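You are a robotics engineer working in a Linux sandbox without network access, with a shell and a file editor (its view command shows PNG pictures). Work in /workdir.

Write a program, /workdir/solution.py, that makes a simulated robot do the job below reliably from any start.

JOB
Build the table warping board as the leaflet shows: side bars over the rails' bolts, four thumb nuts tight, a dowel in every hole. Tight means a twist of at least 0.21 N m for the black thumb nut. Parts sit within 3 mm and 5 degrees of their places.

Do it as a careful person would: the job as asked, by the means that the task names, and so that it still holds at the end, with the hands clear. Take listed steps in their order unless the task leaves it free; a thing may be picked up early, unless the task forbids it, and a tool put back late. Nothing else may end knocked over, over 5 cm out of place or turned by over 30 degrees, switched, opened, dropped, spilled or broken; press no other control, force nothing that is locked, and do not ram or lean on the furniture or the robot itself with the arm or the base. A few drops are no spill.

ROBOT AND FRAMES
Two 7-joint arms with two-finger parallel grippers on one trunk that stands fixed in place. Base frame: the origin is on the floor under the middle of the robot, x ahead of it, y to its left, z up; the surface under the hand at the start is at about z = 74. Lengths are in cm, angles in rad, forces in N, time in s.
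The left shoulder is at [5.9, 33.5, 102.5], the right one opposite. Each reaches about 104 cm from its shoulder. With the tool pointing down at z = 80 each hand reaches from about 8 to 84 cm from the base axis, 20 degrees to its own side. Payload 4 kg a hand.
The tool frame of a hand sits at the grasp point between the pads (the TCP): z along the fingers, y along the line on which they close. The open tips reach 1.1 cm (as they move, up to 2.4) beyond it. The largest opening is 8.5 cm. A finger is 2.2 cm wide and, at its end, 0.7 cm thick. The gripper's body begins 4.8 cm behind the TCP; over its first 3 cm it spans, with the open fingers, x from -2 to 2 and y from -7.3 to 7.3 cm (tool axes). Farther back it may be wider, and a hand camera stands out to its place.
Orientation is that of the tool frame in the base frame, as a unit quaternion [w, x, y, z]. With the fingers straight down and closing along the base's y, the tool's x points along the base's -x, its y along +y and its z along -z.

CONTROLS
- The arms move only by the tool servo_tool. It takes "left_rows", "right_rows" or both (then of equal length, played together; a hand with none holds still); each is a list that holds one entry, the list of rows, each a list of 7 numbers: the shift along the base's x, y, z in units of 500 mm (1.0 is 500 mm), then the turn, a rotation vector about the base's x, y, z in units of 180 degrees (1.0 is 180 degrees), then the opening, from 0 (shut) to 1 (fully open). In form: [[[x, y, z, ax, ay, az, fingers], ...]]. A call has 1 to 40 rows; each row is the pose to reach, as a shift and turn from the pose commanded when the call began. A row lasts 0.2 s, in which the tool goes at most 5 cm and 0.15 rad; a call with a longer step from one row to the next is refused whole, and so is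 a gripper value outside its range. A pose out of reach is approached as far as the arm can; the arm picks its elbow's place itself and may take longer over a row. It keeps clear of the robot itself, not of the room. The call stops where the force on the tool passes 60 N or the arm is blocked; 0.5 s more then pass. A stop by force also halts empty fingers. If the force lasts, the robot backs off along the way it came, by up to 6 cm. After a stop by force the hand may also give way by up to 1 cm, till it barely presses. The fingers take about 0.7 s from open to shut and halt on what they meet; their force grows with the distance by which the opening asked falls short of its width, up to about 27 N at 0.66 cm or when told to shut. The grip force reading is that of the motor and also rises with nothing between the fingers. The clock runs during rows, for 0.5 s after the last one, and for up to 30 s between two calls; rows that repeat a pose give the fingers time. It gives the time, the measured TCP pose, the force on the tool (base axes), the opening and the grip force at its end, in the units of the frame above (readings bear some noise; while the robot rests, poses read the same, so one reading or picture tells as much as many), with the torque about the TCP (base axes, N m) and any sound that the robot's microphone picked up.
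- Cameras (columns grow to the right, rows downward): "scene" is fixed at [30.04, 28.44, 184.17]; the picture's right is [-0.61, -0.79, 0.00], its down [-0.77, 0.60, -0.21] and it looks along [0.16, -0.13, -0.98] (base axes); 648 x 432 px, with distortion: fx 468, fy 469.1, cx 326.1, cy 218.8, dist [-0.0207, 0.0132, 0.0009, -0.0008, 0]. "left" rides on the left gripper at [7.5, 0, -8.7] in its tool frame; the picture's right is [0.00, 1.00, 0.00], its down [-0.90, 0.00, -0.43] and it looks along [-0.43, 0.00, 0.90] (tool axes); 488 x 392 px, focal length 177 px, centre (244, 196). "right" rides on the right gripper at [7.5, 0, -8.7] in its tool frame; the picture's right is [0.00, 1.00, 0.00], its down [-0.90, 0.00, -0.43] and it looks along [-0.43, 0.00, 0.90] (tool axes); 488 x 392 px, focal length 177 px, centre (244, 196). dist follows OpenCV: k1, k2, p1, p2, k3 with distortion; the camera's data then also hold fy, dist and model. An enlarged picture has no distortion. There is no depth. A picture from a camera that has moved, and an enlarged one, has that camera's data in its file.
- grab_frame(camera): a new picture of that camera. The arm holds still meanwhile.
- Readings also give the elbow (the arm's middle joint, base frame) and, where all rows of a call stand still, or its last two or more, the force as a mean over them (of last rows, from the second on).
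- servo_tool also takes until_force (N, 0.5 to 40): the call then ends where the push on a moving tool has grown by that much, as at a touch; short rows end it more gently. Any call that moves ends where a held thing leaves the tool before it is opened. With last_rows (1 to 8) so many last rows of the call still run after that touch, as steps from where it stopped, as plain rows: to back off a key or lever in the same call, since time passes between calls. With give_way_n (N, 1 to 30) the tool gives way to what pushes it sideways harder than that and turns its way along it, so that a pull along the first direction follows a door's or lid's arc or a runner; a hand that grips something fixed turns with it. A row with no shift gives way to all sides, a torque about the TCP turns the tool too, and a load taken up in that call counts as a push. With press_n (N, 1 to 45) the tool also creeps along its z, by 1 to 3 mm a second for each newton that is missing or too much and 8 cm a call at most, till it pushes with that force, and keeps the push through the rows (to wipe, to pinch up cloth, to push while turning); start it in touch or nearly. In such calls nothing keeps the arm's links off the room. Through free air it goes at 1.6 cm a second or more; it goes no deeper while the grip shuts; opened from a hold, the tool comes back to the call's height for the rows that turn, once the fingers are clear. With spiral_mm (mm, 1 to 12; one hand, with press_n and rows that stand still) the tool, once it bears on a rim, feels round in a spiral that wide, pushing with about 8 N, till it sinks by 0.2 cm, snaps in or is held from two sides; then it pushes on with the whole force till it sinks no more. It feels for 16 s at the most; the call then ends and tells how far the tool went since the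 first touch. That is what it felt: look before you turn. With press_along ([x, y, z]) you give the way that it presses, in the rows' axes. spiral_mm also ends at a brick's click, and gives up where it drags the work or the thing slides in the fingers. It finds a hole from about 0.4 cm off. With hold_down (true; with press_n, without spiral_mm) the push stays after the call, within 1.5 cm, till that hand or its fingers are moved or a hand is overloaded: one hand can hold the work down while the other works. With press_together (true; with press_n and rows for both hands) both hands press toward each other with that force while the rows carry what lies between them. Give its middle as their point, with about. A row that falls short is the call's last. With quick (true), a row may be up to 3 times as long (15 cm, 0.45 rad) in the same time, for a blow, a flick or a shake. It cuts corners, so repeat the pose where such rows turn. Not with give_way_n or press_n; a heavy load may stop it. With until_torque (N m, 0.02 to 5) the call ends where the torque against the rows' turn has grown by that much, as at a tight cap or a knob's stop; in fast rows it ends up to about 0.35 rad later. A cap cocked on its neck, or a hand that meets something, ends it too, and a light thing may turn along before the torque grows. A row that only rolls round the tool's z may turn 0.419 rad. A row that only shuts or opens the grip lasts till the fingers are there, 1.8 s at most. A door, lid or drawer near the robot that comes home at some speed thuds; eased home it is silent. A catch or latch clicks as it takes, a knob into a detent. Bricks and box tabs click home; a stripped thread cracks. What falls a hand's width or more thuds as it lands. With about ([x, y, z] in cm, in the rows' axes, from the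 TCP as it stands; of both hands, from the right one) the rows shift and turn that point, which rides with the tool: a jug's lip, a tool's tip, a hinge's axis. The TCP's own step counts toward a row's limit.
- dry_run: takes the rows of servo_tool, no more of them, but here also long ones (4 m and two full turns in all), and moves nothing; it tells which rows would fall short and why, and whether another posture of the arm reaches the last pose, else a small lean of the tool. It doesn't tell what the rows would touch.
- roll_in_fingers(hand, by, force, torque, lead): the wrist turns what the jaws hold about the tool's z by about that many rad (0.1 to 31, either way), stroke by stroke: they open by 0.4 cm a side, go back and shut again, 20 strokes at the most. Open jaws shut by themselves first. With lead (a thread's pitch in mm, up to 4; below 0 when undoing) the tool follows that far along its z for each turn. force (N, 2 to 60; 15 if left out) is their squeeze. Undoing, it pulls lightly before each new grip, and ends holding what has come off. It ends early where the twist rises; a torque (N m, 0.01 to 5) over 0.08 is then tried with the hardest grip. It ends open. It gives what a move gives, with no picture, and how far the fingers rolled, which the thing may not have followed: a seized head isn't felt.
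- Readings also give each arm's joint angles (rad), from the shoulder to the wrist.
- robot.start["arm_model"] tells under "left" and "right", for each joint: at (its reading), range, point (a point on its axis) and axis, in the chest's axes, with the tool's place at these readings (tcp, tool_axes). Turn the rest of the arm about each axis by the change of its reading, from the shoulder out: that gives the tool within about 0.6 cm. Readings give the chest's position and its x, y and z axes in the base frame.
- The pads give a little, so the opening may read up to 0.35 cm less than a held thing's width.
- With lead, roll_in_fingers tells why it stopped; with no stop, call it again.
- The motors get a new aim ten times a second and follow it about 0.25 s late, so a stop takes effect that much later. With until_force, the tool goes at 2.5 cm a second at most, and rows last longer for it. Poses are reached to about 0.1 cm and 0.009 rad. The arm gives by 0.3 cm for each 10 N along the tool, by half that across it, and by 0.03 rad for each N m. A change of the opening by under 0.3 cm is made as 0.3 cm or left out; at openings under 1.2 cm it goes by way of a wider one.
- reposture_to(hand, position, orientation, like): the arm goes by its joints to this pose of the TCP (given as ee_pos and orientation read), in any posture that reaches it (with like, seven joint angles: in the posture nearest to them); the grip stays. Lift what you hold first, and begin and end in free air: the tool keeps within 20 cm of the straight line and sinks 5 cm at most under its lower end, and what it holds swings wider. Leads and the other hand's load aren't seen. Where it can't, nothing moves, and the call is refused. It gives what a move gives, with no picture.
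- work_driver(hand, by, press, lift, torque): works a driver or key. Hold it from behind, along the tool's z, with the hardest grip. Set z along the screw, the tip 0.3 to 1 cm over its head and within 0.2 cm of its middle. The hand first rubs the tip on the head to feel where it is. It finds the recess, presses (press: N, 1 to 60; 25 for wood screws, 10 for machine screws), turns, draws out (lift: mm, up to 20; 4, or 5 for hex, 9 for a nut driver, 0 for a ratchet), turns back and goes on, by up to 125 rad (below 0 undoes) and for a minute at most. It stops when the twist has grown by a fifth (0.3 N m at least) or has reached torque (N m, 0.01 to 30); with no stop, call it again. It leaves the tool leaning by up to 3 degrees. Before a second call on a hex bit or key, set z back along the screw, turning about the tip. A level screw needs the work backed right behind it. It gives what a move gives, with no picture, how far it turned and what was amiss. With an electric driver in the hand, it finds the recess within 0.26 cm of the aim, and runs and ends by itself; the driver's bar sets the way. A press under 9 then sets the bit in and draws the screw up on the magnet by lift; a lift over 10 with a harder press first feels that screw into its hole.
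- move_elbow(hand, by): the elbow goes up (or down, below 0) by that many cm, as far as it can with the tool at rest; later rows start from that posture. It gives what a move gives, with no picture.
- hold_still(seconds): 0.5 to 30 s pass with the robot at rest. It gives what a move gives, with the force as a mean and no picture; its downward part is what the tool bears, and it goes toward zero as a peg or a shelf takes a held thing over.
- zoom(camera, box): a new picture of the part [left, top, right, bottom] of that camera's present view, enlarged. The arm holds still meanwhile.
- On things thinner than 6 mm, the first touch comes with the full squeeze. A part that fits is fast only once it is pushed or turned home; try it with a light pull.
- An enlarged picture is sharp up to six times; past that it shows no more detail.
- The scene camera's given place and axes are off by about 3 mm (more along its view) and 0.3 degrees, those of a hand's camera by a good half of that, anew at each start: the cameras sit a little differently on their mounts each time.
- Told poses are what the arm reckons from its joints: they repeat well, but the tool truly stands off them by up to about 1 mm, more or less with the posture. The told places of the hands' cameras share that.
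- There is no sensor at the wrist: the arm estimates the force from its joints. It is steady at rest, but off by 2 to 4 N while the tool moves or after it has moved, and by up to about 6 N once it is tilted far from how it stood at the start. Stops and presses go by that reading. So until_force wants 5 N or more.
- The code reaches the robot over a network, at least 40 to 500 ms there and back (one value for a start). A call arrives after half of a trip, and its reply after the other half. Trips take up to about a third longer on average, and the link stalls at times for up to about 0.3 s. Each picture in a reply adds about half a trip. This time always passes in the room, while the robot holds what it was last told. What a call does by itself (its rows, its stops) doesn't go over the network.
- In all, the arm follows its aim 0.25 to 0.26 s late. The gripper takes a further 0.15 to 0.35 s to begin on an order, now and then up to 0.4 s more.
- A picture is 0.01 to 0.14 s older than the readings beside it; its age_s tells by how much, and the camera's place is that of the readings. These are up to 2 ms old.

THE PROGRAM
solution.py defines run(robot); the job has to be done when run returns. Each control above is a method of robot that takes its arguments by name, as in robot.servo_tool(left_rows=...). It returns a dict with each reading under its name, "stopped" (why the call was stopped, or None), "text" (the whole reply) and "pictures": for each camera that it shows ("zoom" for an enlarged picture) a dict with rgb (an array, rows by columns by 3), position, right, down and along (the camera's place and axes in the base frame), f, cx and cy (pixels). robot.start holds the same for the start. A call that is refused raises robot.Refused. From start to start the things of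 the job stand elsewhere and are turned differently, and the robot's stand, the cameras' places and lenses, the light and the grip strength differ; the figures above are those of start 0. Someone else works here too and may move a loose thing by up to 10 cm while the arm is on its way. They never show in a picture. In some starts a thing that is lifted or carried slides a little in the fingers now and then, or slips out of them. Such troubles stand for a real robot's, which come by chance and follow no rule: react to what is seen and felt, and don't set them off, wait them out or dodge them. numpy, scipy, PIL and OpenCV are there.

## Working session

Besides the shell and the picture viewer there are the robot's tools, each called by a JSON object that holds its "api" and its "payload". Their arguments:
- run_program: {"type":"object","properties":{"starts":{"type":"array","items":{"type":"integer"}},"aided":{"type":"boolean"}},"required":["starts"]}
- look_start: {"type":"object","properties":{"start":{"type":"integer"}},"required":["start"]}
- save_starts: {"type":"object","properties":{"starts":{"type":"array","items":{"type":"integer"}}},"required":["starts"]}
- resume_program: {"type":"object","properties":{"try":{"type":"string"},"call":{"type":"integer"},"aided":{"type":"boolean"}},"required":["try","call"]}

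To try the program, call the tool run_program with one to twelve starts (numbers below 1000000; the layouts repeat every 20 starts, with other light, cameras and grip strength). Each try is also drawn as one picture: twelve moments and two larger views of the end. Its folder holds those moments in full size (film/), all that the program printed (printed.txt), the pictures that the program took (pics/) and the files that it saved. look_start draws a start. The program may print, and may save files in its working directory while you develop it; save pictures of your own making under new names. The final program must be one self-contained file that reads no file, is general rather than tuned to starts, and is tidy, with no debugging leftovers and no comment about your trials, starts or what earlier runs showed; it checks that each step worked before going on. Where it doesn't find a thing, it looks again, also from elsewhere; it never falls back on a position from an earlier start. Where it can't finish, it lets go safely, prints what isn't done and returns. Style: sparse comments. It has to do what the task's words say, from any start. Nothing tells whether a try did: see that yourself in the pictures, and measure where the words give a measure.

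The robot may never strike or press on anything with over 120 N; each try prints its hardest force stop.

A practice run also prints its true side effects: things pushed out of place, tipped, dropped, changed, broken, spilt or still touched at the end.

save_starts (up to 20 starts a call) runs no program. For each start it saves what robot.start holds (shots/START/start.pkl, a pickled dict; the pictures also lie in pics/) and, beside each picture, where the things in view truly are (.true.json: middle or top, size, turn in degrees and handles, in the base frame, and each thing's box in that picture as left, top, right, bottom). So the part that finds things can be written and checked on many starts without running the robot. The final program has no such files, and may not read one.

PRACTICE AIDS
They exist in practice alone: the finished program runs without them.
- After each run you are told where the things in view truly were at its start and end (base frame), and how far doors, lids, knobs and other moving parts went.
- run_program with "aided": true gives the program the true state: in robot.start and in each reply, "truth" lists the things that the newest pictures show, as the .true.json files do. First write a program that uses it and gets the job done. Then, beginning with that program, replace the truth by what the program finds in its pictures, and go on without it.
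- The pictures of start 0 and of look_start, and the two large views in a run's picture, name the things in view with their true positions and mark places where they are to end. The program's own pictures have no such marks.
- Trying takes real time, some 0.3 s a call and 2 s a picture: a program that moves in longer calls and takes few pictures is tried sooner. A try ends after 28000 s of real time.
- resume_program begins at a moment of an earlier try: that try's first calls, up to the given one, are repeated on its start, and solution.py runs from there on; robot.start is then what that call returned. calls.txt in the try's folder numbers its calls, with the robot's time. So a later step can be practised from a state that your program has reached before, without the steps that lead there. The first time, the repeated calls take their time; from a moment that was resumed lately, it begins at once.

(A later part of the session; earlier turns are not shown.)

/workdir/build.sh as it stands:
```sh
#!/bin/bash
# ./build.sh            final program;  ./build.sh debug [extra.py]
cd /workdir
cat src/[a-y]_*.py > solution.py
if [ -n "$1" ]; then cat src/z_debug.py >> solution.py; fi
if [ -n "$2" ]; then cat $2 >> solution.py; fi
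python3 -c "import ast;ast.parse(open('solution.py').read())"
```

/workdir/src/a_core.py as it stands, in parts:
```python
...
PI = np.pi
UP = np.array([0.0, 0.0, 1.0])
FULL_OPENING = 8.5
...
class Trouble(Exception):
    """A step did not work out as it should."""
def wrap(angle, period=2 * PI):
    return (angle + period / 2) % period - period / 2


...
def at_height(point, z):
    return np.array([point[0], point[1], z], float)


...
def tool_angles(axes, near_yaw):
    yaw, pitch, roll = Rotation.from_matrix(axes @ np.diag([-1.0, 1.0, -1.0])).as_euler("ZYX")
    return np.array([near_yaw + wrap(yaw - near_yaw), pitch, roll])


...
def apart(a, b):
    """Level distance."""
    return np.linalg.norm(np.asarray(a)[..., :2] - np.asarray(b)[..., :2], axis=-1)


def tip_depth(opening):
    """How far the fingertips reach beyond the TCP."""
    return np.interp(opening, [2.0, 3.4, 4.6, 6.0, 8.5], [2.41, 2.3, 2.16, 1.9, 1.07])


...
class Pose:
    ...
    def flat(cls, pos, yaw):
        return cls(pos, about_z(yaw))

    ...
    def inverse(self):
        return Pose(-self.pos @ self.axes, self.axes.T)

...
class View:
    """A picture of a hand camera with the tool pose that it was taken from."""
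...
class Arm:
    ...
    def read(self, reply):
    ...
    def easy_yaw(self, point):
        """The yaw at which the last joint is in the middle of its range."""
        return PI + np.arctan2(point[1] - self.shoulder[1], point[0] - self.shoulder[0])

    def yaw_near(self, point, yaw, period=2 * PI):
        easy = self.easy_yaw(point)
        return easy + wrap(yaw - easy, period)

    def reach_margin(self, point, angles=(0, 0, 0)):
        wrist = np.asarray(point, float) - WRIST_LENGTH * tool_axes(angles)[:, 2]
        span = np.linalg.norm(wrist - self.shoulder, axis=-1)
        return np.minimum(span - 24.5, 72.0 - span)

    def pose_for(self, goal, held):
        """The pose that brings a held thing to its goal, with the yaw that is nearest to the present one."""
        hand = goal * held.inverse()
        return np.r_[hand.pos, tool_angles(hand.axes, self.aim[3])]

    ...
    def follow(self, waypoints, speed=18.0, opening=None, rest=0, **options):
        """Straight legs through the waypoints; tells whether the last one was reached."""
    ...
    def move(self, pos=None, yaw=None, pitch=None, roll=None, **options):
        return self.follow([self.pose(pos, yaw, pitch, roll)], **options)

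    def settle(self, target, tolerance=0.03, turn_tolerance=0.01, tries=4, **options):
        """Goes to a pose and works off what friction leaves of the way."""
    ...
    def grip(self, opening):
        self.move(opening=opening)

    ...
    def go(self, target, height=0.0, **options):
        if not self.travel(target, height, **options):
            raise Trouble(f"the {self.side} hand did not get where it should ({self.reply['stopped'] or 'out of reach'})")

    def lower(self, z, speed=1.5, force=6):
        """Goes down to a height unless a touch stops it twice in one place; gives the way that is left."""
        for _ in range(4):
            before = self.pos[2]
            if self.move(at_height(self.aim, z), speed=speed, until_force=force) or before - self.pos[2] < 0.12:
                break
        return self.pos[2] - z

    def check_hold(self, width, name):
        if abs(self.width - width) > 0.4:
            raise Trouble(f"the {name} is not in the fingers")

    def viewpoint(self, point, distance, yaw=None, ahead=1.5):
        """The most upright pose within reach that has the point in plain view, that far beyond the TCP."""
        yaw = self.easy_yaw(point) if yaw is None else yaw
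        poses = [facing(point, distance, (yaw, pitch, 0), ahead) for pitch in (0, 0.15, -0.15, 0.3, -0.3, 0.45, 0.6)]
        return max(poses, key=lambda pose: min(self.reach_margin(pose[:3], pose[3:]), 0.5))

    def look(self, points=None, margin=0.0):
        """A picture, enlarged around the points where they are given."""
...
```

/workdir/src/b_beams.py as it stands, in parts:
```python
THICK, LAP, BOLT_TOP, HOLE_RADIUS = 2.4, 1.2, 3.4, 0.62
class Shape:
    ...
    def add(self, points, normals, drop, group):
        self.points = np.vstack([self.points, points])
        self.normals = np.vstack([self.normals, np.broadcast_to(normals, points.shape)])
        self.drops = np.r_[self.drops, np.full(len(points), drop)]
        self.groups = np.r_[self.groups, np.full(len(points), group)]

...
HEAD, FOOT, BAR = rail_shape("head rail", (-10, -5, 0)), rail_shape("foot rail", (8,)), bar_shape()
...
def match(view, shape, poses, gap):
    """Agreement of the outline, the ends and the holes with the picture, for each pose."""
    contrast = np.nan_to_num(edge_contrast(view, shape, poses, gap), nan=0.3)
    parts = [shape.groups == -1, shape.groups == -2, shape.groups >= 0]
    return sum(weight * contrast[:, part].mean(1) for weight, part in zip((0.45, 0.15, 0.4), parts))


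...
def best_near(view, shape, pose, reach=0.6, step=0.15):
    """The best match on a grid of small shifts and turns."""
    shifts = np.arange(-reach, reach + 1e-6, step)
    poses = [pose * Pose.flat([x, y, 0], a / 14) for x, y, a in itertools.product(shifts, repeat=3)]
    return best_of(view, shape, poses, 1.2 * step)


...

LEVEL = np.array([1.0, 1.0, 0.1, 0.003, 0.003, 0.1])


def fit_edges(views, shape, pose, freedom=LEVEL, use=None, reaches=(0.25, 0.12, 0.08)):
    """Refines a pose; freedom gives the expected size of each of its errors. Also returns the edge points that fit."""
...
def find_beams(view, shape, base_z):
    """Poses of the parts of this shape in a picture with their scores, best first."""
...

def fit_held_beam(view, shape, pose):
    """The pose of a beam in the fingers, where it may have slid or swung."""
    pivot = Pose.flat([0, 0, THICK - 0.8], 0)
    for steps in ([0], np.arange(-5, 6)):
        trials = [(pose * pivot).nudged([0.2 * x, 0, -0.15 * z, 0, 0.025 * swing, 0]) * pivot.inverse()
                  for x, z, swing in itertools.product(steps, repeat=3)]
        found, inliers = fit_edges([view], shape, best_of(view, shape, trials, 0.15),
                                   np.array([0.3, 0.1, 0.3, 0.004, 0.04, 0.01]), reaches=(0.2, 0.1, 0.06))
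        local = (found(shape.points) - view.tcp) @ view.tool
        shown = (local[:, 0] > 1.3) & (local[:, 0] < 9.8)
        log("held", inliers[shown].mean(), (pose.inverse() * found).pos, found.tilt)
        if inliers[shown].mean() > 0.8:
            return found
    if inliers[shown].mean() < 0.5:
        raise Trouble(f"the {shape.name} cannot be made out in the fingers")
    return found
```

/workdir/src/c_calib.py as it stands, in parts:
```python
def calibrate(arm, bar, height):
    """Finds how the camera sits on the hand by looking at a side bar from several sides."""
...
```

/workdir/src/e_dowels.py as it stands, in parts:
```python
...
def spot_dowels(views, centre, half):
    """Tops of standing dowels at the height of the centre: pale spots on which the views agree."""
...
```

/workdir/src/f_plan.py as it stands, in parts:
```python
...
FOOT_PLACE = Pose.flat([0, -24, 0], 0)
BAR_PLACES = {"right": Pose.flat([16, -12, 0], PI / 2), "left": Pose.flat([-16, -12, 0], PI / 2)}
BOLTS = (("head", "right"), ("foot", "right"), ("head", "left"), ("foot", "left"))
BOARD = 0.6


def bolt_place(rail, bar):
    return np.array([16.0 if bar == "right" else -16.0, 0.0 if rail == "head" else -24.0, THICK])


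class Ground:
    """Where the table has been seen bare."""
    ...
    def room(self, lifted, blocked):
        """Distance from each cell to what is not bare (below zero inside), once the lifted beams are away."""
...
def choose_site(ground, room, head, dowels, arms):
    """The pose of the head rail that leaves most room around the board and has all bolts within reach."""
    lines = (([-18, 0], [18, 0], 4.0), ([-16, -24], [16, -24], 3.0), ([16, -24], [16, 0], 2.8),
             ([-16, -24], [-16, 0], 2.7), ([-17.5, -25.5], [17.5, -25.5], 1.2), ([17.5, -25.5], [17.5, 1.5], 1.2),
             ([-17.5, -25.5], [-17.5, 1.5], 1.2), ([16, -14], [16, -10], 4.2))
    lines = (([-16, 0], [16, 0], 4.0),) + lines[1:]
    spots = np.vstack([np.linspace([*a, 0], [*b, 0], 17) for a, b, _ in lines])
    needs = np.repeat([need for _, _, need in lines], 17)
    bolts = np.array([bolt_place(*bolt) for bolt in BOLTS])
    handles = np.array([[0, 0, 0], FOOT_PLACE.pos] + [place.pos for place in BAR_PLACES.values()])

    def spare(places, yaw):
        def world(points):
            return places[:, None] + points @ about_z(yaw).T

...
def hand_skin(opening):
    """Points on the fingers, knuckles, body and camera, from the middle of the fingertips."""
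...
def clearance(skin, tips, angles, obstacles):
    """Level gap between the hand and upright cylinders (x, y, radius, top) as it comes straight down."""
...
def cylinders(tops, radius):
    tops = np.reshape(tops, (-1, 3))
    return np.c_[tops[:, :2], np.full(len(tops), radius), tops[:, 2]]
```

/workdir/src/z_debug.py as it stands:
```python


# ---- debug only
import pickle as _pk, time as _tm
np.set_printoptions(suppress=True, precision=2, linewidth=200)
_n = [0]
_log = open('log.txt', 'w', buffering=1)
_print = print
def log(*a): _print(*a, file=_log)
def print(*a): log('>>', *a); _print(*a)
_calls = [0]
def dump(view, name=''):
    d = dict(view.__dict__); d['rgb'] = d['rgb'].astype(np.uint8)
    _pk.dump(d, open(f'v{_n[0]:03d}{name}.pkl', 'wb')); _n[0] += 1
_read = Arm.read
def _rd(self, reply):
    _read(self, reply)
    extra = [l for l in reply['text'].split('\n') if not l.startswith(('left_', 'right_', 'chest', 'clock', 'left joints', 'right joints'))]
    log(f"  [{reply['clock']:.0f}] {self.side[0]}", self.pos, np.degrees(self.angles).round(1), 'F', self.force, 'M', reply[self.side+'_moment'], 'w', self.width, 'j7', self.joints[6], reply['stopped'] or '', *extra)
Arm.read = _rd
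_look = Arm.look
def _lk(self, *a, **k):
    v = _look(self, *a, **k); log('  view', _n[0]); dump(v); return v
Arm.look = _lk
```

View /workdir/tmp/m.png

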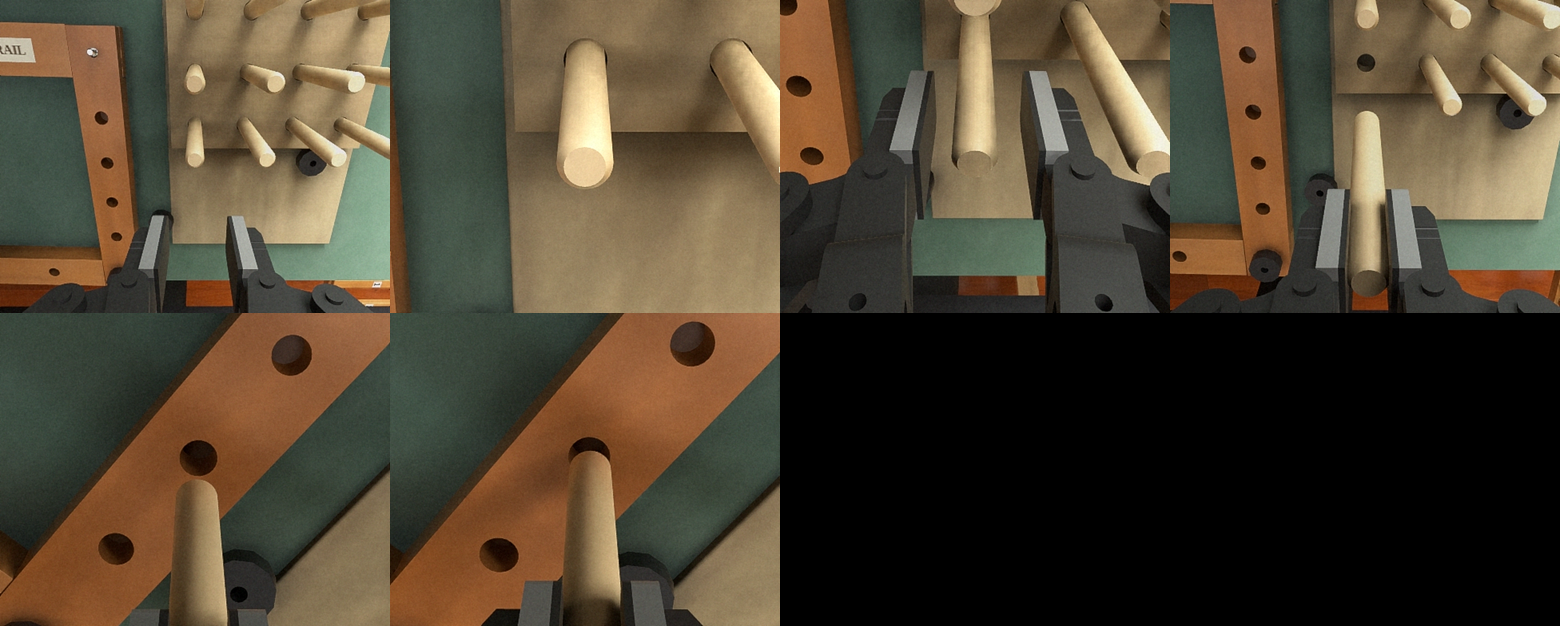

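```bash
cd /workdir && python3 - <<'E'
import re
p='src/f_plan.py'; s=open(p).read()
old=s[s.index("    lines = (([-18, 0]"):s.index("    spots = np.vstack([np.linspace([*a, 0]")]
s=s.replace(old,'''    lines = (([-16, 0], [16, 0], 4.0), ([-16, -24], [16, -24], 3.0), ([16, -24], [16, 0], 2.8),
             ([-16, -24], [-16, 0], 2.7), ([-17.5, -25.5], [17.5, -25.5], 1.2), ([17.5, -25.5], [17.5, 1.5], 1.2),
             ([-17.5, -25.5], [-17.5, 1.5], 1.2), ([16, -14], [16, -10], 4.2))
''')
s=s.replace('''BAR_PLACES = {"right": Pose.flat([16, -12, 0], PI / 2), "left": Pose.flat([-16, -12, 0], PI / 2)}
BOLTS = (("head", "right"), ("foot", "right"), ("head", "left"), ("foot", "left"))
BOARD = 0.6


def bolt_place(rail, bar):
    return np.array([16.0 if bar == "right" else -16.0, 0.0 if rail == "head" else -24.0, THICK])
''','''BAR_PLACES = {"right": Pose.flat([16, -12, 0], PI / 2), "left": Pose.flat([-16, -12, 0], PI / 2)}
BOLTS = (("head", "right"), ("foot", "right"), ("head", "left"), ("foot", "left"))
SHAPES = {"head": HEAD, "right": BAR, "left": BAR, "foot": FOOT}
TABLE, BOARD = 74.0, 0.6


def bolt_place(rail, bar):
    return np.array([16.0 if bar == "right" else -16.0, 0.0 if rail == "head" else -24.0, THICK])
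''')
open(p,'w').write(s)
E
cat > src/g_bench.py <<'E'


CLEAR_HEIGHT = 90.5
PARKING = {"left": (30, 62, 106), "right": (32, -48, 106)}
LOOKOUTS = np.array([(44, 45), (44, 15), (44, -20), (58, 45), (58, 15), (58, -20), (32, 15), (34, -16), (34, 50),
                     (44, 68), (44, -42)], float)
RACK_TOP = TABLE + RACK_FOOT + DOWEL_LENGTH


def attempt(step, recover, tries):
    """Runs a step until it goes through without trouble."""
    for left in range(tries - 1, -1, -1):
        try:
            return step()
        except Trouble as trouble:
            log("TROUBLE", trouble)
            if not left:
                raise
            recover()


class Bench:
    """The two arms and what is known of the things on the table."""

    def __init__(self, robot):
        self.robot = robot
        self.arms = self.left, self.right = Arm(robot, "left"), Arm(robot, "right")
        self.beams = {}
        self.rack = np.zeros((0, 3))
        self.standing = np.zeros((0, 3))
        self.nuts = np.zeros((0, 3))

    def park(self, arm):
        if apart(arm.pos, PARKING[arm.side]) > 1:
            arm.go(arm.pose(PARKING[arm.side], PI), 100, opening=FULL_OPENING if arm.pos[2] > 89 else None)

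    def use(self, arm):
        self.park(self.right if arm is self.left else self.left)
        return arm

    def nearest_arm(self, point):
        """The arm that reaches the point best, with the other one out of its way."""
        return self.use(max(self.arms, key=lambda arm: min(arm.reach_margin(point), 6) + 2 * arm.calibrated
                            - 0.01 * apart(arm.pos, point)))

    def lookout(self, place):
        arm = self.use(self.left if place[1] > 0 else self.right)
        arm.go(arm.pose(at_height(place, 108), PI), 100, opening=FULL_OPENING)
        return arm

    def lookouts(self, near):
        """Takes a hand to one lookout after the other, the nearest first."""
        for place in LOOKOUTS[np.argsort(apart(LOOKOUTS, near))]:
            yield self.lookout(place)

    def let_go(self):
        """Sets down whatever the hands hold and takes them up."""
        for arm in self.arms:
            if arm.width > arm.opening + 0.5:
                arm.lower(TABLE + 2.7, speed=2.5)
                arm.grip(arm.width + 1.2)
            if arm.pos[2] < CLEAR_HEIGHT:
                arm.move(at_height(arm.aim, CLEAR_HEIGHT), speed=10)

    def pick_out(self, name, views):
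        """The best match for a beam in the pictures that is not one of the other beams."""
        shape = SHAPES[name]
        taken = [pose(SHAPES[other].spine()) for other, pose in self.beams.items() if other != name]
        found = [result for view in views for result in find_beams(view, shape, TABLE + BOARD / 2)]
        for score, pose in sorted(found, key=lambda result: -result[0]):
            spine = pose(shape.spine())[:, None]
            if score > 0.7 and all(np.median(apart(spine, other).min(1)) > 2 for other in taken):
                return pose
        return None

    def measure(self, arm, name, pose):
        """A beam's exact pose from close above, or None if it is not there."""
        shape = SHAPES[name]
        arm.go(arm.viewpoint(pose(THICK * UP), 16, arm.yaw_near(pose.pos, pose.yaw + PI / 2, PI)), CLEAR_HEIGHT)
        view = arm.look(pose(shape.corners), 2.0)
        return fit_beam(view, shape, pose, TABLE)

    def locate(self, name):
        """Looks for a beam where it was last seen, then all around."""
        last = self.beams.get(name)
        pose = last and self.measure(self.use(self.left), name, last)
        lookouts = self.lookouts(last.pos if last else LOOKOUTS[0])
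        while pose is None:
            arm = next(lookouts, None)
            if arm is None:
                raise Trouble(f"the {SHAPES[name].name} is nowhere to be seen")
            guess = self.pick_out(name, [arm.look()])
            pose = guess and self.measure(self.use(self.left), name, guess)
        log("located", name, pose.pos.round(3).tolist(), np.degrees(pose.yaw).round(2), round(pose.tilt, 3))
        self.beams[name] = pose
        return pose

    def survey(self):
        """Gets a first idea of where everything is; gives the pictures."""
        views = [View(arm.lens, arm.pos, arm.mount) for arm in self.arms]
        views += [self.lookout(place).look() for place in LOOKOUTS[2::-1]]
        for name in SHAPES:
            pose = self.pick_out(name, views[3:])
            if pose is not None:
                self.beams[name] = pose
        return views

    def find_rack(self):
        """Finds the dowels in the rack from two sides, first from afar if need be."""
        places = self.lookouts(LOOKOUTS[2])
        centre = self.rack.mean(0) if len(self.rack) else None
        while True:
            if centre is not None:
                arm, views = self.nearest_arm(at_height(centre, 100)), []
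                for turn in (-0.9, 0.9):
                    arm.go(arm.viewpoint(centre, 17, arm.easy_yaw(centre) + turn), 98, opening=FULL_OPENING)
                    views.append(arm.look(centre, 13))
                self.rack = self.in_rack(spot_dowels(views, centre, 16)[0])
                log("rack", len(self.rack), self.rack[:, :2].round(1).tolist())
                if len(self.rack):
                    return
            arm = next(places, None)
            if arm is None:
                raise Trouble("no dowel is to be seen")
            middle, views = at_height(arm.pos + [4, 0, 0], RACK_TOP), []
            for shift in (0, 9):
                arm.move(arm.aim[:3] + [0, shift, 0])
                views.append(arm.look(middle, 17))
            tops = self.in_rack(spot_dowels(views, middle, 22)[0])
            centre = np.median(tops, 0) if len(tops) else None

    def in_rack(self, tops):
        tops = tops[apart(tops[:, None], self.standing).min(1, initial=9) > 1.5]
        return tops[apart(tops, np.median(tops, 0)) < 15] if len(tops) else tops

    def spot_nuts(self, arm):
        """Notes what looks like a nut in enlarged pictures from where the hand is."""
        for ahead, aside in itertools.product((11, -5), (-9, 9)):
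            view = arm.look(at_height(arm.pos + [ahead, aside, 0], TABLE), 12)
            for point, score in zip(*spot_nuts(view, TABLE + 1.8)):
                if score > 0.8 and apart(self.nuts, point).min(initial=9) > 2:
                    log("nut?", point, score)
                    self.nuts = np.vstack([self.nuts, point])

    def obstacles(self, skip=None):
        """Everything known as upright cylinders."""
        beams = [cylinders(pose(SHAPES[name].spine()), 2.1) for name, pose in self.beams.items() if name != skip]
        return np.vstack(beams + [cylinders(self.rack, DOWEL_RADIUS + 0.1), cylinders(self.standing, DOWEL_RADIUS)])
E
cat > src/h_frame.py <<'E'


class FrameWork:
    """Lays out the rails and drops the side bars over their bolts."""

    def __init__(self, bench):
        self.bench, self.arm, self.beams = bench, bench.left, bench.beams
        self.site, self.homes = None, {}

    def build(self):
        bench = self.bench
        ground = Ground(TABLE)
        for view in bench.survey():
            ground.add(view)
        attempt(bench.find_rack, bench.let_go, 2)
        bench.spot_nuts(bench.lookout(bench.rack.mean(0) - [8, 0, 0]))
        attempt(lambda: calibrate(self.arm, bench.locate("right"), CLEAR_HEIGHT), bench.let_go, 3)
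        head = bench.locate("head")
        self.site, margin = choose_site(ground, ground.room([(HEAD, head)], []), head, bench.rack, bench.arms)
        log("site", self.site.pos, np.degrees(self.site.yaw), margin)
        for _ in range(16):
            if attempt(self.advance, bench.let_go, 4):
                return
        raise Trouble("the frame does not come together")

    def advance(self):
        """Does the next thing that the frame lacks; tells whether it is complete."""
        locate = self.bench.locate
        head = locate("head")
        if not self.homes and (apart(head(HEAD.corners), self.site(HEAD.corners)).max() > 0.6 or head.tilt > 0.01):
            return self.shift("head", self.site)
        foot = locate("foot")
        for name in list(self.homes):
            ends = locate(name)([[-12, 0, 0], [12, 0, 0]])
            if apart(ends[:, None], self.bolts(name)).min(0).max() > 0.25 or ends[:, 2].max() > TABLE + 0.3:
                return self.shift(name, self.homes.pop(name))
        errors = (head.inverse() * foot)(FOOT.corners) - FOOT_PLACE(FOOT.corners)
        log("foot errors", errors[::3].round(3).tolist())
        if np.abs(errors[:, 0]).max() > 0.15 or np.abs(errors[:, 1]).max() > (0.2 if len(self.homes) > 1 else 0.07):
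            return self.shift("foot", head * FOOT_PLACE)
        for name in BAR_PLACES:
            if name not in self.homes:
                self.homes[name] = locate(name)
                first, second = self.bolts(name)
                return self.shift(name, Pose.flat((first + second) / 2, np.arctan2(*(first - second)[1::-1])), True)
        return True

    def bolts(self, bar):
        return np.array([self.beams[rail](BAR_PLACES[bar].pos * [1, 0, 0]) for rail in ("head", "foot")])

    def shift(self, name, goal, over_bolts=False):
        """Takes a beam to its goal."""
        arm, shape, pose = self.arm, SHAPES[name], self.beams[name]
        goals = [goal, goal * Pose.flat([0, 0, 0], PI)] if shape is BAR else [goal]
        yaws = arm.yaw_near(pose.pos, pose.yaw, PI) + np.array([-PI, 0, PI])

        def strain(option):
            turn = wrap(option[1].yaw - pose.yaw) + option[2]
            ends = option[0] - arm.easy_yaw(pose.pos), option[0] + turn - arm.easy_yaw(goal.pos)
            return np.abs(ends).max() + 0.2 * abs(turn)

        yaw, goal, extra = min(itertools.product(yaws, goals, (0, -2 * PI, 2 * PI)), key=strain)
        turn = wrap(goal.yaw - pose.yaw) + extra
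        held = self.pick(name, yaw)
        if over_bolts or apart(goal(shape.corners), pose(shape.corners)).max() > 1.0 or pose.tilt > 0.01:
            self.carry(shape, goal, held, turn)
            held = arm.hand.inverse() * fit_held_beam(arm.look(arm.pos - UP, 9), shape, arm.hand * held)
            self.set_down(goal, held, over_bolts)
        else:
            arm.settle(arm.pose_for(goal, held) + [0, 0, 0.05, 0, 0, 0], turn_tolerance=0.002, speed=2)
        self.beams[name] = goal
        arm.grip(5.0)
        arm.move(arm.aim[:3] + 5 * UP, speed=10)

    def pick(self, name, yaw):
        """Grips a beam by its middle; gives its pose in the hand."""
        arm, shape, pose = self.arm, SHAPES[name], self.beams[name]
        obstacles = self.bench.obstacles(skip=name)
        tips = pose(0.85 * UP)
        opening = 5.6 if clearance(hand_skin(5.6), tips, (yaw, 0, 0), obstacles) > 0.3 else 4.7
        grasp = arm.pose(tips + tip_depth(4) * UP, yaw)
        arm.go(grasp + [0, 0, 3, 0, 0, 0], CLEAR_HEIGHT, opening=opening)
        if match(arm.look(tips, 9), shape, [pose], 0.25)[0] < 0.5:
            raise Trouble(f"the {shape.name} has moved")
        if arm.lower(grasp[2], speed=2.5, force=8) > 0.4:
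            raise Trouble(f"something is in the way at the {shape.name}")
        arm.settle(grasp, tolerance=0.05)
        arm.grip(0)
        arm.check_hold(4.0, shape.name)
        held = arm.hand.inverse() * pose
        return Pose(held.pos * [1, 0, 1], np.round(held.axes))

    def carry(self, shape, goal, held, turn):
        """Carries the beam low over the table, and turns it where the frame leaves room, to above its goal."""
        arm = self.arm
        start = arm.aim.copy()
        start[2] = TABLE + 6 + held.pos[2]
        hand = goal * held.inverse()
        end = np.r_[hand.pos[:2], start[2], tool_angles(hand.axes, start[3] + turn)]
        legs = [start]
        if abs(turn) > 0.7 or abs(end[1] - start[1]) > 15:
            lane = self.site([0, -16, 0])
            turn_y = lane[1] if abs(turn) > 0.7 else end[1]
            legs += [np.r_[lane[0], start[1:]], np.r_[lane[0], turn_y, start[2:]], np.r_[lane[0], turn_y, end[2:]]]
        arrived = arm.follow(legs[:1], speed=8) and arm.follow(legs[1:] + [end], speed=12)
        arm.check_hold(4.0, shape.name)
        if not arrived:
            raise Trouble(f"the {shape.name} met something on its way")

    def set_down(self, goal, held, over_bolts):
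        arm = self.arm
        target = arm.pose_for(goal, held)
        arm.settle(target + [0, 0, 2.7 if over_bolts else 1.0, 0, 0, 0], turn_tolerance=0.002, speed=8)
        gap = arm.lower(target[2] - 0.3, speed=1.2) - 0.3
        log("down", gap)
        if gap > 0.4 and over_bolts:
            arm.move(press_n=10, spiral_mm=3, rest=2)
            log("spiral", arm.pos[2] - target[2])
E
python3 - <<'E'
p='/workdir/src/b_beams.py'; s=open(p).read()
s=s.replace('''def fit_held_beam(''','''def fit_beam(view, shape, pose, table):
    """The exact pose of a beam near a guess, or None if the picture doesn't bear it out."""
    start = Pose.flat(pose.pos, pose.yaw)
    pose, inliers = fit_edges([view], shape, best_near(view, shape, start), np.array([1, 1, 0.5, 0.01, 0.05, 0.1]))
    log("fit", shape.name, pose.pos.round(3).tolist(), round(pose.tilt, 3), inliers.mean().round(2))
    if pose.pos[2] < table + 0.25 and pose.tilt < 0.012:
        pose, inliers = fit_edges([view], shape, Pose.flat(at_height(pose.pos, table), pose.yaw), ON_TABLE)
    holes = np.mean([inliers[shape.groups == k].mean() > 0.5 for k in range(len(shape.holes))])
    return pose if inliers[shape.groups == -1].mean() > 0.5 and holes > 0.7 else None


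def fit_held_beam(''')
s=s.replace('''LEVEL = np.array([1.0, 1.0, 0.1, 0.003, 0.003, 0.1])
''','''LEVEL = np.array([1.0, 1.0, 0.1, 0.003, 0.003, 0.1])
ON_TABLE = np.array([1.0, 1.0, 0.05, 0.001, 0.001, 0.1])
''')
open(p,'w').write(s)
E
cat > tmp/t7.py <<'E'


def run(robot):
    bench = Bench(robot)
    try:
        FrameWork(bench).build()
        print('frame done')
    except Trouble as t:
        print('not done', t); bench.let_go()
    log('STATE', bench.left.mount.tolist(), {k: (p.pos.tolist(), p.yaw) for k, p in bench.beams.items()})
E
./build.sh d tmp/t7.py
```

```text
(no output)
```

{"api": "run_program", "payload": {"starts": [5], "aided": true}}

```text
start 5: the program ran to its end; ended at 513 s after 353 calls; force stops 0; side effects: none; picture: runs/019_start5/film.png
truly, at the start (base frame, cm): head rail middle [50.3, 19.8, 75.7], turned -83.0 degrees; foot rail middle [42.4, 48.9, 76.3], turned -4.0 degrees; side bar middle [42.9, 55.9, 75.8], turned -94.0 degrees; side bar middle [43.3, 62.9, 75.8], turned -94.0 degrees; birch dowel middle [39.5, -5.7, 80.3], turned -90.0 degrees; birch dowel middle [39.5, -10.2, 80.3], turned -90.0 degrees; birch dowel middle [39.5, -14.7, 80.3], turned -90.0 degrees; birch dowel middle [39.5, -19.2, 80.3], turned -90.0 degrees; birch dowel middle [44.0, -5.7, 80.3], turned -90.0 degrees; birch dowel middle [44.0, -10.2, 80.3], turned -90.0 degrees; birch dowel middle [44.0, -14.7, 80.3], turned -90.0 degrees; birch dowel middle [44.0, -19.2, 80.3], turned -90.0 degrees; birch dowel middle [48.5, -5.7, 80.3], turned -90.0 degrees; birch dowel middle [48.5, -10.2, 80.3], turned -90.0 degrees; birch dowel middle [48.5, -14.7, 80.3], turned -90.0 degrees; birch dowel middle [48.5, -19.2, 80.3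], turned -90.0 degrees
truly, at the end (base frame, cm): head rail middle [53.5, 21.0, 75.7], turned -94.0 degrees; foot rail middle [29.5, 22.5, 75.7], turned -94.0 degrees; side bar middle [42.9, 55.9, 75.8], turned -94.0 degrees; side bar middle [43.3, 62.9, 75.8], turned -94.0 degrees; birch dowel middle [39.5, -5.7, 80.3], turned -90.0 degrees; birch dowel middle [39.5, -10.2, 80.3], turned -90.0 degrees; birch dowel middle [39.5, -14.7, 80.3], turned -90.0 degrees; birch dowel middle [39.5, -19.2, 80.3], turned -90.0 degrees; birch dowel middle [44.0, -5.7, 80.3], turned -90.0 degrees; birch dowel middle [44.0, -10.2, 80.3], turned -90.0 degrees; birch dowel middle [44.0, -14.7, 80.3], turned -90.0 degrees; birch dowel middle [44.0, -19.2, 80.3], turned -90.0 degrees; birch dowel middle [48.5, -5.7, 80.3], turned -90.0 degrees; birch dowel middle [48.5, -10.2, 80.3], turned -90.0 degrees; birch dowel middle [48.5, -14.7, 80.3], turned -90.0 degrees; birch dowel middle [48.5, -19.2, 80.3], turned -90.0 degrees
not done the frame does not come together
```

```bash
cd /workdir; cat > lg <<'E'
#!/bin/bash
# ./lg RUN [pattern]  : log without arm readings
f=$(ls -d /workdir/runs/$1*| head -1)/log.txt
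grep -v '^  ' $f | cut -c1-${W:-200}
E
chmod +x lg; ./lg 019 | head -90
```

```text
rack 12 [[39.9, -5.7], [39.8, -10.1], [44.3, -5.7], [39.8, -14.6], [44.1, -10.1], [48.6, -5.6], [44.3, -14.6], [48.6, -10.1], [44.1, -19.0], [48.6, -14.6], [39.7, -19.1], [48.6, -19.0]]
nut? [ 41.78 -23.02  75.8 ] 1.8176346
nut? [ 25.92 -22.64  75.8 ] 1.918562
nut? [31.92 -9.84 75.8 ] 1.4662613
nut? [32.73 -1.88 75.8 ] 1.8456347
fit side bar [43.308, 62.774, 74.748] 0.013 1.0
located right [43.308, 62.774, 74.748] 176.32 0.013
calib 28 [ 0.04 -0.03  0.07  0.    0.    0.   -0.   -0.12 -0.06 -0.  ] 0.025460860949559672
fit head rail [50.266, 19.748, 74.12] 0.013 0.94
located head [50.266, 19.748, 74.12] -82.51 0.013
site [53.5 21.  74. ] -93.43774677078494 1.5
fit head rail [50.255, 19.733, 74.12] 0.014 0.94
located head [50.255, 19.733, 74.12] -82.45 0.014
held 0.9285714285714286 [-0.05  0.05 -0.03] 0.004717376636192383
down 0.10648022248544181
fit head rail [53.51, 20.923, 74.103] 0.015 0.94
located head [53.51, 20.923, 74.103] -93.33 0.015
held 0.9285714285714286 [-0.04  0.05 -0.02] 0.006902704314883066
down 0.09076842683940073
fit head rail [53.464, 21.039, 74.136] 0.012 0.94
located head [53.483, 21.025, 74.132] -93.28 0.001
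fit foot rail [42.388, 48.949, 74.679] 0.005 0.92
located foot [42.388, 48.949, 74.679] -3.75 0.005
foot errors [[-7.397, -4.7, 0.487], [-47.102, 27.331, 0.638]]
held 0.9615384615384616 [-0.05  0.05  0.02] 0.003486128951503197
down -0.05807746164585409
fit head rail [53.486, 21.01, 74.113] 0.015 0.94
located head [53.486, 21.01, 74.113] -93.22 0.015
held 0.9285714285714286 [-0.04  0.05 -0.03] 0.006275647183617956
down 0.1018295663721574
fit head rail [53.473, 20.937, 74.126] 0.012 0.94
located head [53.493, 20.921, 74.125] -93.45 0.001
fit foot rail [29.432, 22.399, 74.083] 0.014 0.91
located foot [29.432, 22.399, 74.083] -93.49 0.014
foot errors [[-0.04, -0.061, -0.105], [-0.037, -0.088, -0.003]]
held 0.9615384615384616 [-0.04  0.05 -0.01] 0.004421431678066016
down -0.03408312865515767
fit head rail [53.494, 20.962, 74.129] 0.016 0.94
located head [53.494, 20.962, 74.129] -93.45 0.016
held 0.9285714285714286 [-0.02  0.05 -0.04] 0.006905689251437988
down 0.10470246420846935
fit head rail [53.493, 20.963, 74.158] 0.012 0.94
located head [53.493, 20.963, 74.158] -93.66 0.012
held 0.9285714285714286 [-0.05  0.05 -0.06] 0.013157351516115382
down 0.0985307353973724
fit head rail [53.468, 20.893, 74.114] 0.014 0.94
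located head [53.468, 20.893, 74.114] -93.58 0.014
held 0.9285714285714286 [-0.04  0.05 -0.01] 0.006725471190917542
down 0.10999626655653288
fit head rail [53.493, 20.973, 74.145] 0.013 0.94
located head [53.493, 20.973, 74.145] -93.57 0.013
held 0.9285714285714286 [-0.02  0.05 -0.06] 0.006124893119054748
down 0.09599652880710324
fit head rail [53.404, 20.999, 74.144] 0.015 0.94
located head [53.404, 20.999, 74.144] -93.55 0.015
held 0.9285714285714286 [-0.01  0.05 -0.06] 0.005767986950518005
down 0.05917316928006927
fit head rail [53.456, 20.989, 74.115] 0.012 0.94
located head [53.474, 20.972, 74.113] -93.4 0.001
fit foot rail [29.371, 22.317, 74.092] 0.011 0.91
located foot [29.387, 22.288, 74.086] -93.37 0.001
foot errors [[0.116, -0.134, -0.037], [0.114, -0.112, -0.041]]
fit head rail [53.457, 20.983, 74.132] 0.01 0.94
located head [53.472, 20.968, 74.129] -93.53 0.001
fit foot rail [29.487, 22.383, 74.057] 0.013 0.92
located foot [29.487, 22.383, 74.057] -92.83 0.013
foot errors [[0.081, -0.217, -0.121], [0.03, 0.22, -0.043]]
held 0.9615384615384616 [-0.02  0.05  0.02] 0.0035791491308254223
down -0.05614899201826801
fit head rail [53.441, 21.005, 74.134] 0.017 0.94
located head [53.441, 21.005, 74.134] -93.51 0.017
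held 0.9285714285714286 [-0.01  0.05 -0.04] 0.0049323917226825964
down 0.12978978415241899
fit head rail [53.547, 20.968, 74.124] 0.014 0.94
located head [53.547, 20.968, 74.124] -93.65 0.014
held 0.9285714285714286 [-0.02  0.05 -0.01] 0.005423288549715296
down 0.1251206539870367
fit head rail [53.521, 20.994, 74.14] 0.013 0.94
located head [53.521, 20.994, 74.14] -93.62 0.013
held 0.9285714285714286 [ 0.    0.05 -0.06] 0.005195429654010953
down 0.11419588195788039
fit head rail [53.535, 20.919, 74.134] 0.011 0.94
located head [53.551, 20.901, 74.131] -93.61 0.001
fit foot rail [29.458, 22.384, 74.082] 0.01 0.91
located foot [29.471, 22.349, 74.075] -93.64 0.001
foot errors [[0.07, -0.116, -0.075], [0.072, -0.132, -0.058]]
>> not done the frame does not come together
STATE [0.04037310084974486, -0.03250372146300604, 0.06558112162695724, 0.0006785937760352541, 0.0030691849987814395, 0.0006452129937343753] {'head': ([53.551470967792596, 20.900908693229063, 74.131264
```

```bash
cd /workdir && awk '/foot errors \[\[0.116/{f=1} f{print; n++} n>26{exit}' runs/019_start5/log.txt | cut -c1-170; echo; awk '/^site/{f=1} f{print; n++} n>34{exit}' runs/019_start5/log.txt | cut -c1-190; ls -ld --time-style=full-iso runs/007_*/printed.txt runs/007_*/solution.py | cut -c30-; nproc
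```

```text
foot errors [[0.116, -0.134, -0.037], [0.114, -0.112, -0.041]]
  [370] l [29.3  22.36 80.11] [86.7 -0.2  0.4] F [-1.4  0.1 -0.4] M [0.06, -0.06, -0.07] w 5.68 j7 1.014 
  view 54
  [372] l [29.35 22.35 77.16] [86.8 -0.2  0.2] F [-0.2 -0.7  0.8] M [0.03, -0.01, -0.08] w 5.68 j7 0.981 
  [373] l [29.42 22.25 77.18] [86.8 -0.2  0.2] F [ 0.  -0.4  0.5] M [-0.03, -0.04, -0.08] w 5.68 j7 0.979 
  [374] l [29.39 22.26 77.16] [86.3  0.2 -0.2] F [ 0.2 -0.6  0.8] M [0.07, 0.0, -0.03] w 5.68 j7 0.986 
  [375] l [29.37 22.27 77.16] [86.3  0.2 -0.1] F [-0.5 -1.4  0.9] M [0.31, -0.15, -0.06] w 4.0 j7 0.986 
  [376] l [29.43 22.38 77.2 ] [86.3  0.2 -0.2] F [-0.9 -0.7 -0.2] M [0.16, -0.18, 0.0] w 4.0 j7 0.988 
  [377] l [29.56 22.38 77.22] [86.8  0.   0.2] F [-0.1 -0.8 -0.5] M [0.15, 0.05, 0.02] w 4.0 j7 0.986 
  [378] l [29.55 22.41 77.23] [86.8 -0.1  0.2] F [ 0.   0.3 -0.5] M [-0.27, 0.05, -0.07] w 4.0 j7 0.984 
  [379] l [29.51 22.36 77.24] [86.4  0.2 -0.1] F [-0.6  0.2 -0.5] M [0.07, 0.0, -0.08] w 4.0 j7 0.99 
  [380] l [29.55 22.34 77.23] [86.5  0.1 -0.1] F [-0.7  0.1 -0.6] M [0.05, -0.02, -0.14] w 4.0 j7 0.986 
  [381] l [29.54 22.34 77.35] [86.8  0.2 -0. ] F [-0.9  0.1 -0.5] M [0.02, -0.03, -0.06] w 5.04 j7 0.984 
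  [382] l [29.52 22.31 82.37] [86.9  0.1 -0.1] F [-1.1  0.8  0.4] M [-0.07, 0.01, -0.07] w 5.04 j7 1.031 
  [386] l [51.94 21.04 92.53] [176.4  -0.2   0.1] F [-0.7  0.6 -0.9] M [-0.18, -0.1, 0.01] w 5.04 j7 -0.115 
  view 55
fit head rail [53.457, 20.983, 74.132] 0.01 0.94
located head [53.472, 20.968, 74.129] -93.53 0.001
  [388] l [27.97 22.54 92.51] [176.4   0.    0.2] F [-1.  -0.7 -1.2] M [0.09, -0.13, 0.07] w 5.04 j7 -0.368 
  view 56
fit foot rail [29.487, 22.383, 74.057] 0.013 0.92
located foot [29.487, 22.383, 74.057] -92.83 0.013
foot errors [[0.081, -0.217, -0.121], [0.03, 0.22, -0.043]]
  [392] l [29.49 22.38 80.11] [87.2  0.   0.2] F [-0.2  0.5  0.2] M [-0.15, -0.04, 0.02] w 5.64 j7 1.215 
  view 57
  [394] l [29.47 22.42 77.15] [87.2  0.   0.2] F [0.7 1.  0.2] M [-0.15, 0.07, 0.1] w 5.64 j7 1.213 
  [395] l [29.49 22.41 77.18] [87.2  0.   0. ] F [0.5 1.3 0.3] M [-0.19, 0.05, 0.11] w 5.64 j7 1.213 

site [53.5 21.  74. ] -93.43774677078494 1.5
  [80] l [48.8  19.58 92.5 ] [187.7   0.   -0.2] F [-0.5  0.4  0.7] M [0.08, -0.06, -0.01] w 8.52 j7 -0.426 
  view 20
fit head rail [50.255, 19.733, 74.12] 0.014 0.94
located head [50.255, 19.733, 74.12] -82.45 0.014
  [84] l [50.17 19.72 80.15] [97.5 -0.1  0.1] F [-0.6 -0.7  1.2] M [0.2, 0.03, -0.11] w 5.64 j7 0.901 
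  view 21
  [87] l [50.25 19.76 77.17] [97.5 -0.2  0.2] F [ 0.2 -0.2  1.1] M [0.07, 0.0, -0.07] w 5.64 j7 0.883 
  [87] l [50.24 19.77 77.16] [97.5 -0.2 -0. ] F [ 0.2 -0.4  1.1] M [0.1, -0.01, -0.05] w 5.64 j7 0.883 
  [89] l [50.24 19.77 77.17] [97.5 -0.1  0.1] F [ 0.1 -0.6  0.9] M [0.27, 0.09, -0.01] w 4.0 j7 0.885 
  [91] l [50.27 19.76 83.1 ] [97.7 -0.2 -0. ] F [ 0.   0.1 -1.5] M [0.01, 0.1, -0.02] w 4.0 j7 0.918 
  [92] l [53.47 21.03 83.02] [86.8 -0.2  0. ] F [ 0.3 -0.2 -2.9] M [0.01, 0.0, 0.0] w 4.0 j7 1.121 
  view 22
held 0.9285714285714286 [-0.05  0.05 -0.03] 0.004717376636192383
  [94] l [53.51 20.91 78.13] [86.4 -0.2  0.1] F [-0.8 -0.9 -3.1] M [0.19, -0.09, -0.07] w 4.0 j7 1.094 
  [95] l [53.44 21.   78.05] [86.8 -0.6 -0.2] F [-1.2 -1.  -3.1] M [0.13, -0.14, -0.02] w 4.0 j7 1.079 
  [96] l [53.46 20.98 78.1 ] [86.4 -0.2  0.1] F [-1.3 -1.2 -3.5] M [0.12, -0.15, 0.06] w 4.0 j7 1.094 
  [97] l [53.46 21.   78.09] [86.3 -0.2  0.1] F [-1.4 -1.4 -3.3] M [0.13, -0.14, 0.05] w 4.0 j7 1.096 
  [98] l [53.48 21.   78.11] [86.8 -1.   0.2] F [-0.6 -0.9 -3. ] M [0.04, -0.1, 0.02] w 4.0 j7 1.079 
  [100] l [53.47 20.99 77.19] [86.8 -0.7  0.3] F [ 0.3  0.1 -1.8] M [-0.31, 0.19, -0.11] w 4.0 j7 1.077 stopped in row 6 (left hand): the force on the tool changed by as much as was asked; t
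  [101] l [53.51 20.96 77.19] [86.8 -0.7  0.3] F [ 1.1 -0.1 -2.5] M [-0.09, 0.32, -0.08] w 4.0 j7 1.075 stopped in row 2 (left hand): the force on the tool changed by as much as was asked; t
down 0.10648022248544181
  [102] l [53.48 21.01 77.2 ] [86.8 -0.7  0.1] F [ 1.5 -0.6 -0.1] M [-0.06, 0.37, 0.0] w 4.97 j7 1.075 
  [104] l [53.38 20.99 82.11] [86.8 -0.8  0.2] F [-0.8  0.1  0.7] M [-0.03, -0.21, -0.09] w 4.97 j7 1.103 
  [108] l [51.91 21.06 92.33] [176.6  -0.   -0.2] F [-0.5  0.3  0.5] M [-0.02, -0.03, -0.11] w 4.97 j7 -0.197 
  view 23
fit head rail [53.51, 20.923, 74.103] 0.015 0.94
located head [53.51, 20.923, 74.103] -93.33 0.015
  [112] l [53.46 20.88 80.1 ] [86.8 -0.  -0.2] F [-0.5  0.6 -0.4] M [-0.16, -0.01, -0.08] w 5.68 j7 1.098 
  view 24
  [114] l [53.43 20.9  77.14] [86.8 -0.  -0.2] F [-0.1  0.1  0.5] M [0.11, -0.01, 0.01] w 5.68 j7 1.08 
  [115] l [53.42 20.92 77.15] [86.8  0.1 -0.2] F [0.  0.1 0.5] M [0.08, 0.01, 0.01] w 5.68 j7 1.08 
  [116] l [53.63 20.93 77.16] [86.8 -0.2  0.1] F [0.  0.  0.3] M [-0.08, -0.01, 0.0] w 5.68 j7 1.08 
  [116] l [53.44 20.94 77.22] [86.3 -0.  -0.2] F [0.2 0.1 0.2] M [-0.03, 0.1, -0.08] w 5.68 j7 1.087 
  [117] l [53.46 20.93 77.14] [86.8  0.1 -0.2] F [ 0.2 -0.1 -0.1] M [-0.03, 0.06, -0.06] w 5.68 j7 1.08 
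 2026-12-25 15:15:00.812716708 +0000 runs/007_start1/printed.txt
 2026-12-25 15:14:53.594942603 +0000 runs/007_start1/solution.py
 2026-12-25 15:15:10.373986376 +0000 runs/007_start10/printed.txt
 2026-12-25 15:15:03.493931294 +0000 runs/007_start10/solution.py
 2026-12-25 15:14:59.202157808 +0000 runs/007_start2/printed.txt
 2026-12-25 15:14:52.647404741 +0000 runs/007_start2/solution.py
 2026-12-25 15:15:00.091508014 +0000 runs/007_start3/printed.txt
 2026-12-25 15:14:53.547571092 +0000 runs/007_start3/solution.py
 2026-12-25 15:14:48.726974369 +0000 runs/007_start4/printed.txt
 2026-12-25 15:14:40.643999785 +0000 runs/007_start4/solution.py
 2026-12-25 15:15:00.037774264 +0000 runs/007_start5/printed.txt
 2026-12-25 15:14:53.061329148 +0000 runs/007_start5/solution.py
 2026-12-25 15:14:48.612172058 +0000 runs/007_start6/printed.txt
 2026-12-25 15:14:41.534862322 +0000 runs/007_start6/solution.py
 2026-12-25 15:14:48.032574754 +0000 runs/007_start7/printed.txt
 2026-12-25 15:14:40.434115212 +0000 runs/007_start7/solution.py
 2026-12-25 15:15:10.303167144 +0000 runs/007_start8/printed.txt
 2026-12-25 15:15:02.640320462 +0000 runs/007_start8/solution.py
 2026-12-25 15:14:48.734248770 +0000 runs/007_start9/printed.txt
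 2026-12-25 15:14:40.815605740 +0000 runs/007_start9/solution.py
2
```

```bash
cd /workdir && cat > tmp/t8.py <<'E'


def run(robot):
    L = Arm(robot, 'left')
    L.go(L.pose([40, 20, 84], 1.5), 95)
    def raw(d, n=1):
        row = [*(np.array(d[:3]) / 50), *(np.radians(d[3:]) / PI), 1.0]
        L.read(robot.servo_tool(left_rows=[[row] * n]))
        return np.r_[L.pos, np.degrees(L.angles)]
    for name, k, step in (('yaw', 5, 0.1), ('x', 0, 0.03)):
        out = []
        for s in [1] * 8 + [-1] * 8 + [0, 0] + [1, -1, 1, -1, 0.2, 0.2, -0.2, -0.2]:
            d = np.zeros(6); d[k] = s * step
            r = raw(d); out.append(r)
        out = np.array(out); out -= out[0]
        log(name); log(out.T.round(2))
E
./build.sh d tmp/t8.py
```

```text
(no output)
```

{"api": "run_program", "payload": {"starts": [5], "aided": true}}

```text
start 5: the program ran to its end; ended at 48 s after 53 calls; force stops 0; side effects: none; picture: runs/020_start5/film.png
truly, at the start (base frame, cm): head rail middle [50.3, 19.8, 75.7], turned -83.0 degrees; foot rail middle [42.4, 48.9, 76.3], turned -4.0 degrees; side bar middle [42.9, 55.9, 75.8], turned -94.0 degrees; side bar middle [43.3, 62.9, 75.8], turned -94.0 degrees; birch dowel middle [39.5, -5.7, 80.3], turned -90.0 degrees; birch dowel middle [39.5, -10.2, 80.3], turned -90.0 degrees; birch dowel middle [39.5, -14.7, 80.3], turned -90.0 degrees; birch dowel middle [39.5, -19.2, 80.3], turned -90.0 degrees; birch dowel middle [44.0, -5.7, 80.3], turned -90.0 degrees; birch dowel middle [44.0, -10.2, 80.3], turned -90.0 degrees; birch dowel middle [44.0, -14.7, 80.3], turned -90.0 degrees; birch dowel middle [44.0, -19.2, 80.3], turned -90.0 degrees; birch dowel middle [48.5, -5.7, 80.3], turned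 -90.0 degrees; birch dowel middle [48.5, -10.2, 80.3], turned -90.0 degrees; birch dowel middle [48.5, -14.7, 80.3], turned -90.0 degrees; birch dowel middle [48.5, -19.2, 80.3], turned -90.0 degrees
truly, at the end (base frame, cm): head rail middle [50.3, 19.8, 75.7], turned -83.0 degrees; foot rail middle [42.4, 48.9, 76.3], turned -4.0 degrees; side bar middle [42.9, 55.9, 75.8], turned -94.0 degrees; side bar middle [43.3, 62.9, 75.8], turned -94.0 degrees; birch dowel middle [39.5, -5.7, 80.3], turned -90.0 degrees; birch dowel middle [39.5, -10.2, 80.3], turned -90.0 degrees; birch dowel middle [39.5, -14.7, 80.3], turned -90.0 degrees; birch dowel middle [39.5, -19.2, 80.3], turned -90.0 degrees; birch dowel middle [44.0, -5.7, 80.3], turned -90.0 degrees; birch dowel middle [44.0, -10.2, 80.3], turned -90.0 degrees; birch dowel middle [44.0, -14.7, 80.3], turned -90.0 degrees; birch dowel middle [44.0, -19.2, 80.3], turned -90.0 degrees; birch dowel middle [48.5, -5.7, 80.3], turned -90.0 degrees; birch dowel middle [48.5, -10.2, 80.3], turned -90.0 degrees; birch dowel middle [48.5, -14.7, 80.3], turned -90.0 degrees; birch dowel middle [48.5, -19.2, 80.3], turned -90.0 degrees
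```

```bash
cd /workdir && grep -v '^  \[' runs/020*/log.txt
```

```text
yaw
[[ 0.    0.01  0.01  0.01  0.01  0.01  0.01  0.01  0.01  0.01  0.01  0.01  0.01  0.01  0.01  0.01  0.01  0.01  0.01  0.01  0.01  0.01  0.01  0.01  0.01  0.01]
 [ 0.    0.   -0.01  0.    0.    0.   -0.01 -0.01  0.   -0.01  0.    0.    0.    0.    0.    0.    0.    0.    0.    0.    0.    0.    0.    0.    0.    0.  ]
 [ 0.    0.01  0.01  0.01  0.01  0.01  0.01  0.01  0.01  0.01  0.01  0.01  0.01  0.01  0.01  0.02  0.01  0.01  0.01  0.01  0.01  0.01  0.01  0.01  0.01  0.01]
 [ 0.    0.    0.49  0.49  0.49  0.49  0.49  1.13  1.06  1.06  0.49  0.49  0.49  0.49  0.49  0.    0.    0.    0.    0.    0.    0.    0.    0.    0.    0.  ]
 [ 0.    0.    0.    0.    0.    0.    0.    0.   -0.   -0.    0.    0.    0.    0.    0.    0.    0.    0.    0.    0.    0.    0.    0.    0.    0.    0.  ]
 [ 0.    0.    0.    0.    0.    0.    0.    0.    0.    0.    0.    0.    0.    0.    0.    0.    0.    0.    0.    0.    0.    0.    0.    0.    0.    0.  ]]
x
[[ 0.    0.    0.07  0.07  0.15  0.14  0.14  0.2   0.19  0.12  0.13  0.12  0.06  0.07 -0.02 -0.02 -0.02 -0.02 -0.02 -0.02 -0.02 -0.02 -0.01 -0.02 -0.02 -0.02]
 [ 0.    0.   -0.09 -0.08 -0.02 -0.03 -0.03 -0.08 -0.07  0.01  0.    0.   -0.09 -0.09  0.    0.    0.    0.    0.    0.    0.    0.    0.    0.    0.    0.  ]
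 [ 0.    0.    0.01  0.    0.02  0.01  0.02  0.03  0.02  0.01  0.02  0.02  0.01  0.02  0.01  0.01  0.01  0.01  0.01  0.01  0.01  0.01  0.01  0.01  0.01  0.01]
 [ 0.    0.    0.    0.    0.16 -0.   -0.   -0.   -0.   -0.   -0.   -0.    0.    0.    0.    0.    0.    0.    0.    0.    0.    0.    0.    0.    0.    0.  ]
 [ 0.    0.    0.    0.    0.08  0.    0.    0.    0.    0.    0.    0.    0.    0.    0.    0.    0.    0.    0.    0.    0.    0.    0.    0.    0.    0.  ]
 [ 0.    0.    0.    0.   -0.08  0.    0.    0.    0.    0.    0.    0.    0.    0.    0.    0.    0.    0.    0.    0.    0.    0.    0.    0.    0.    0.  ]]
```

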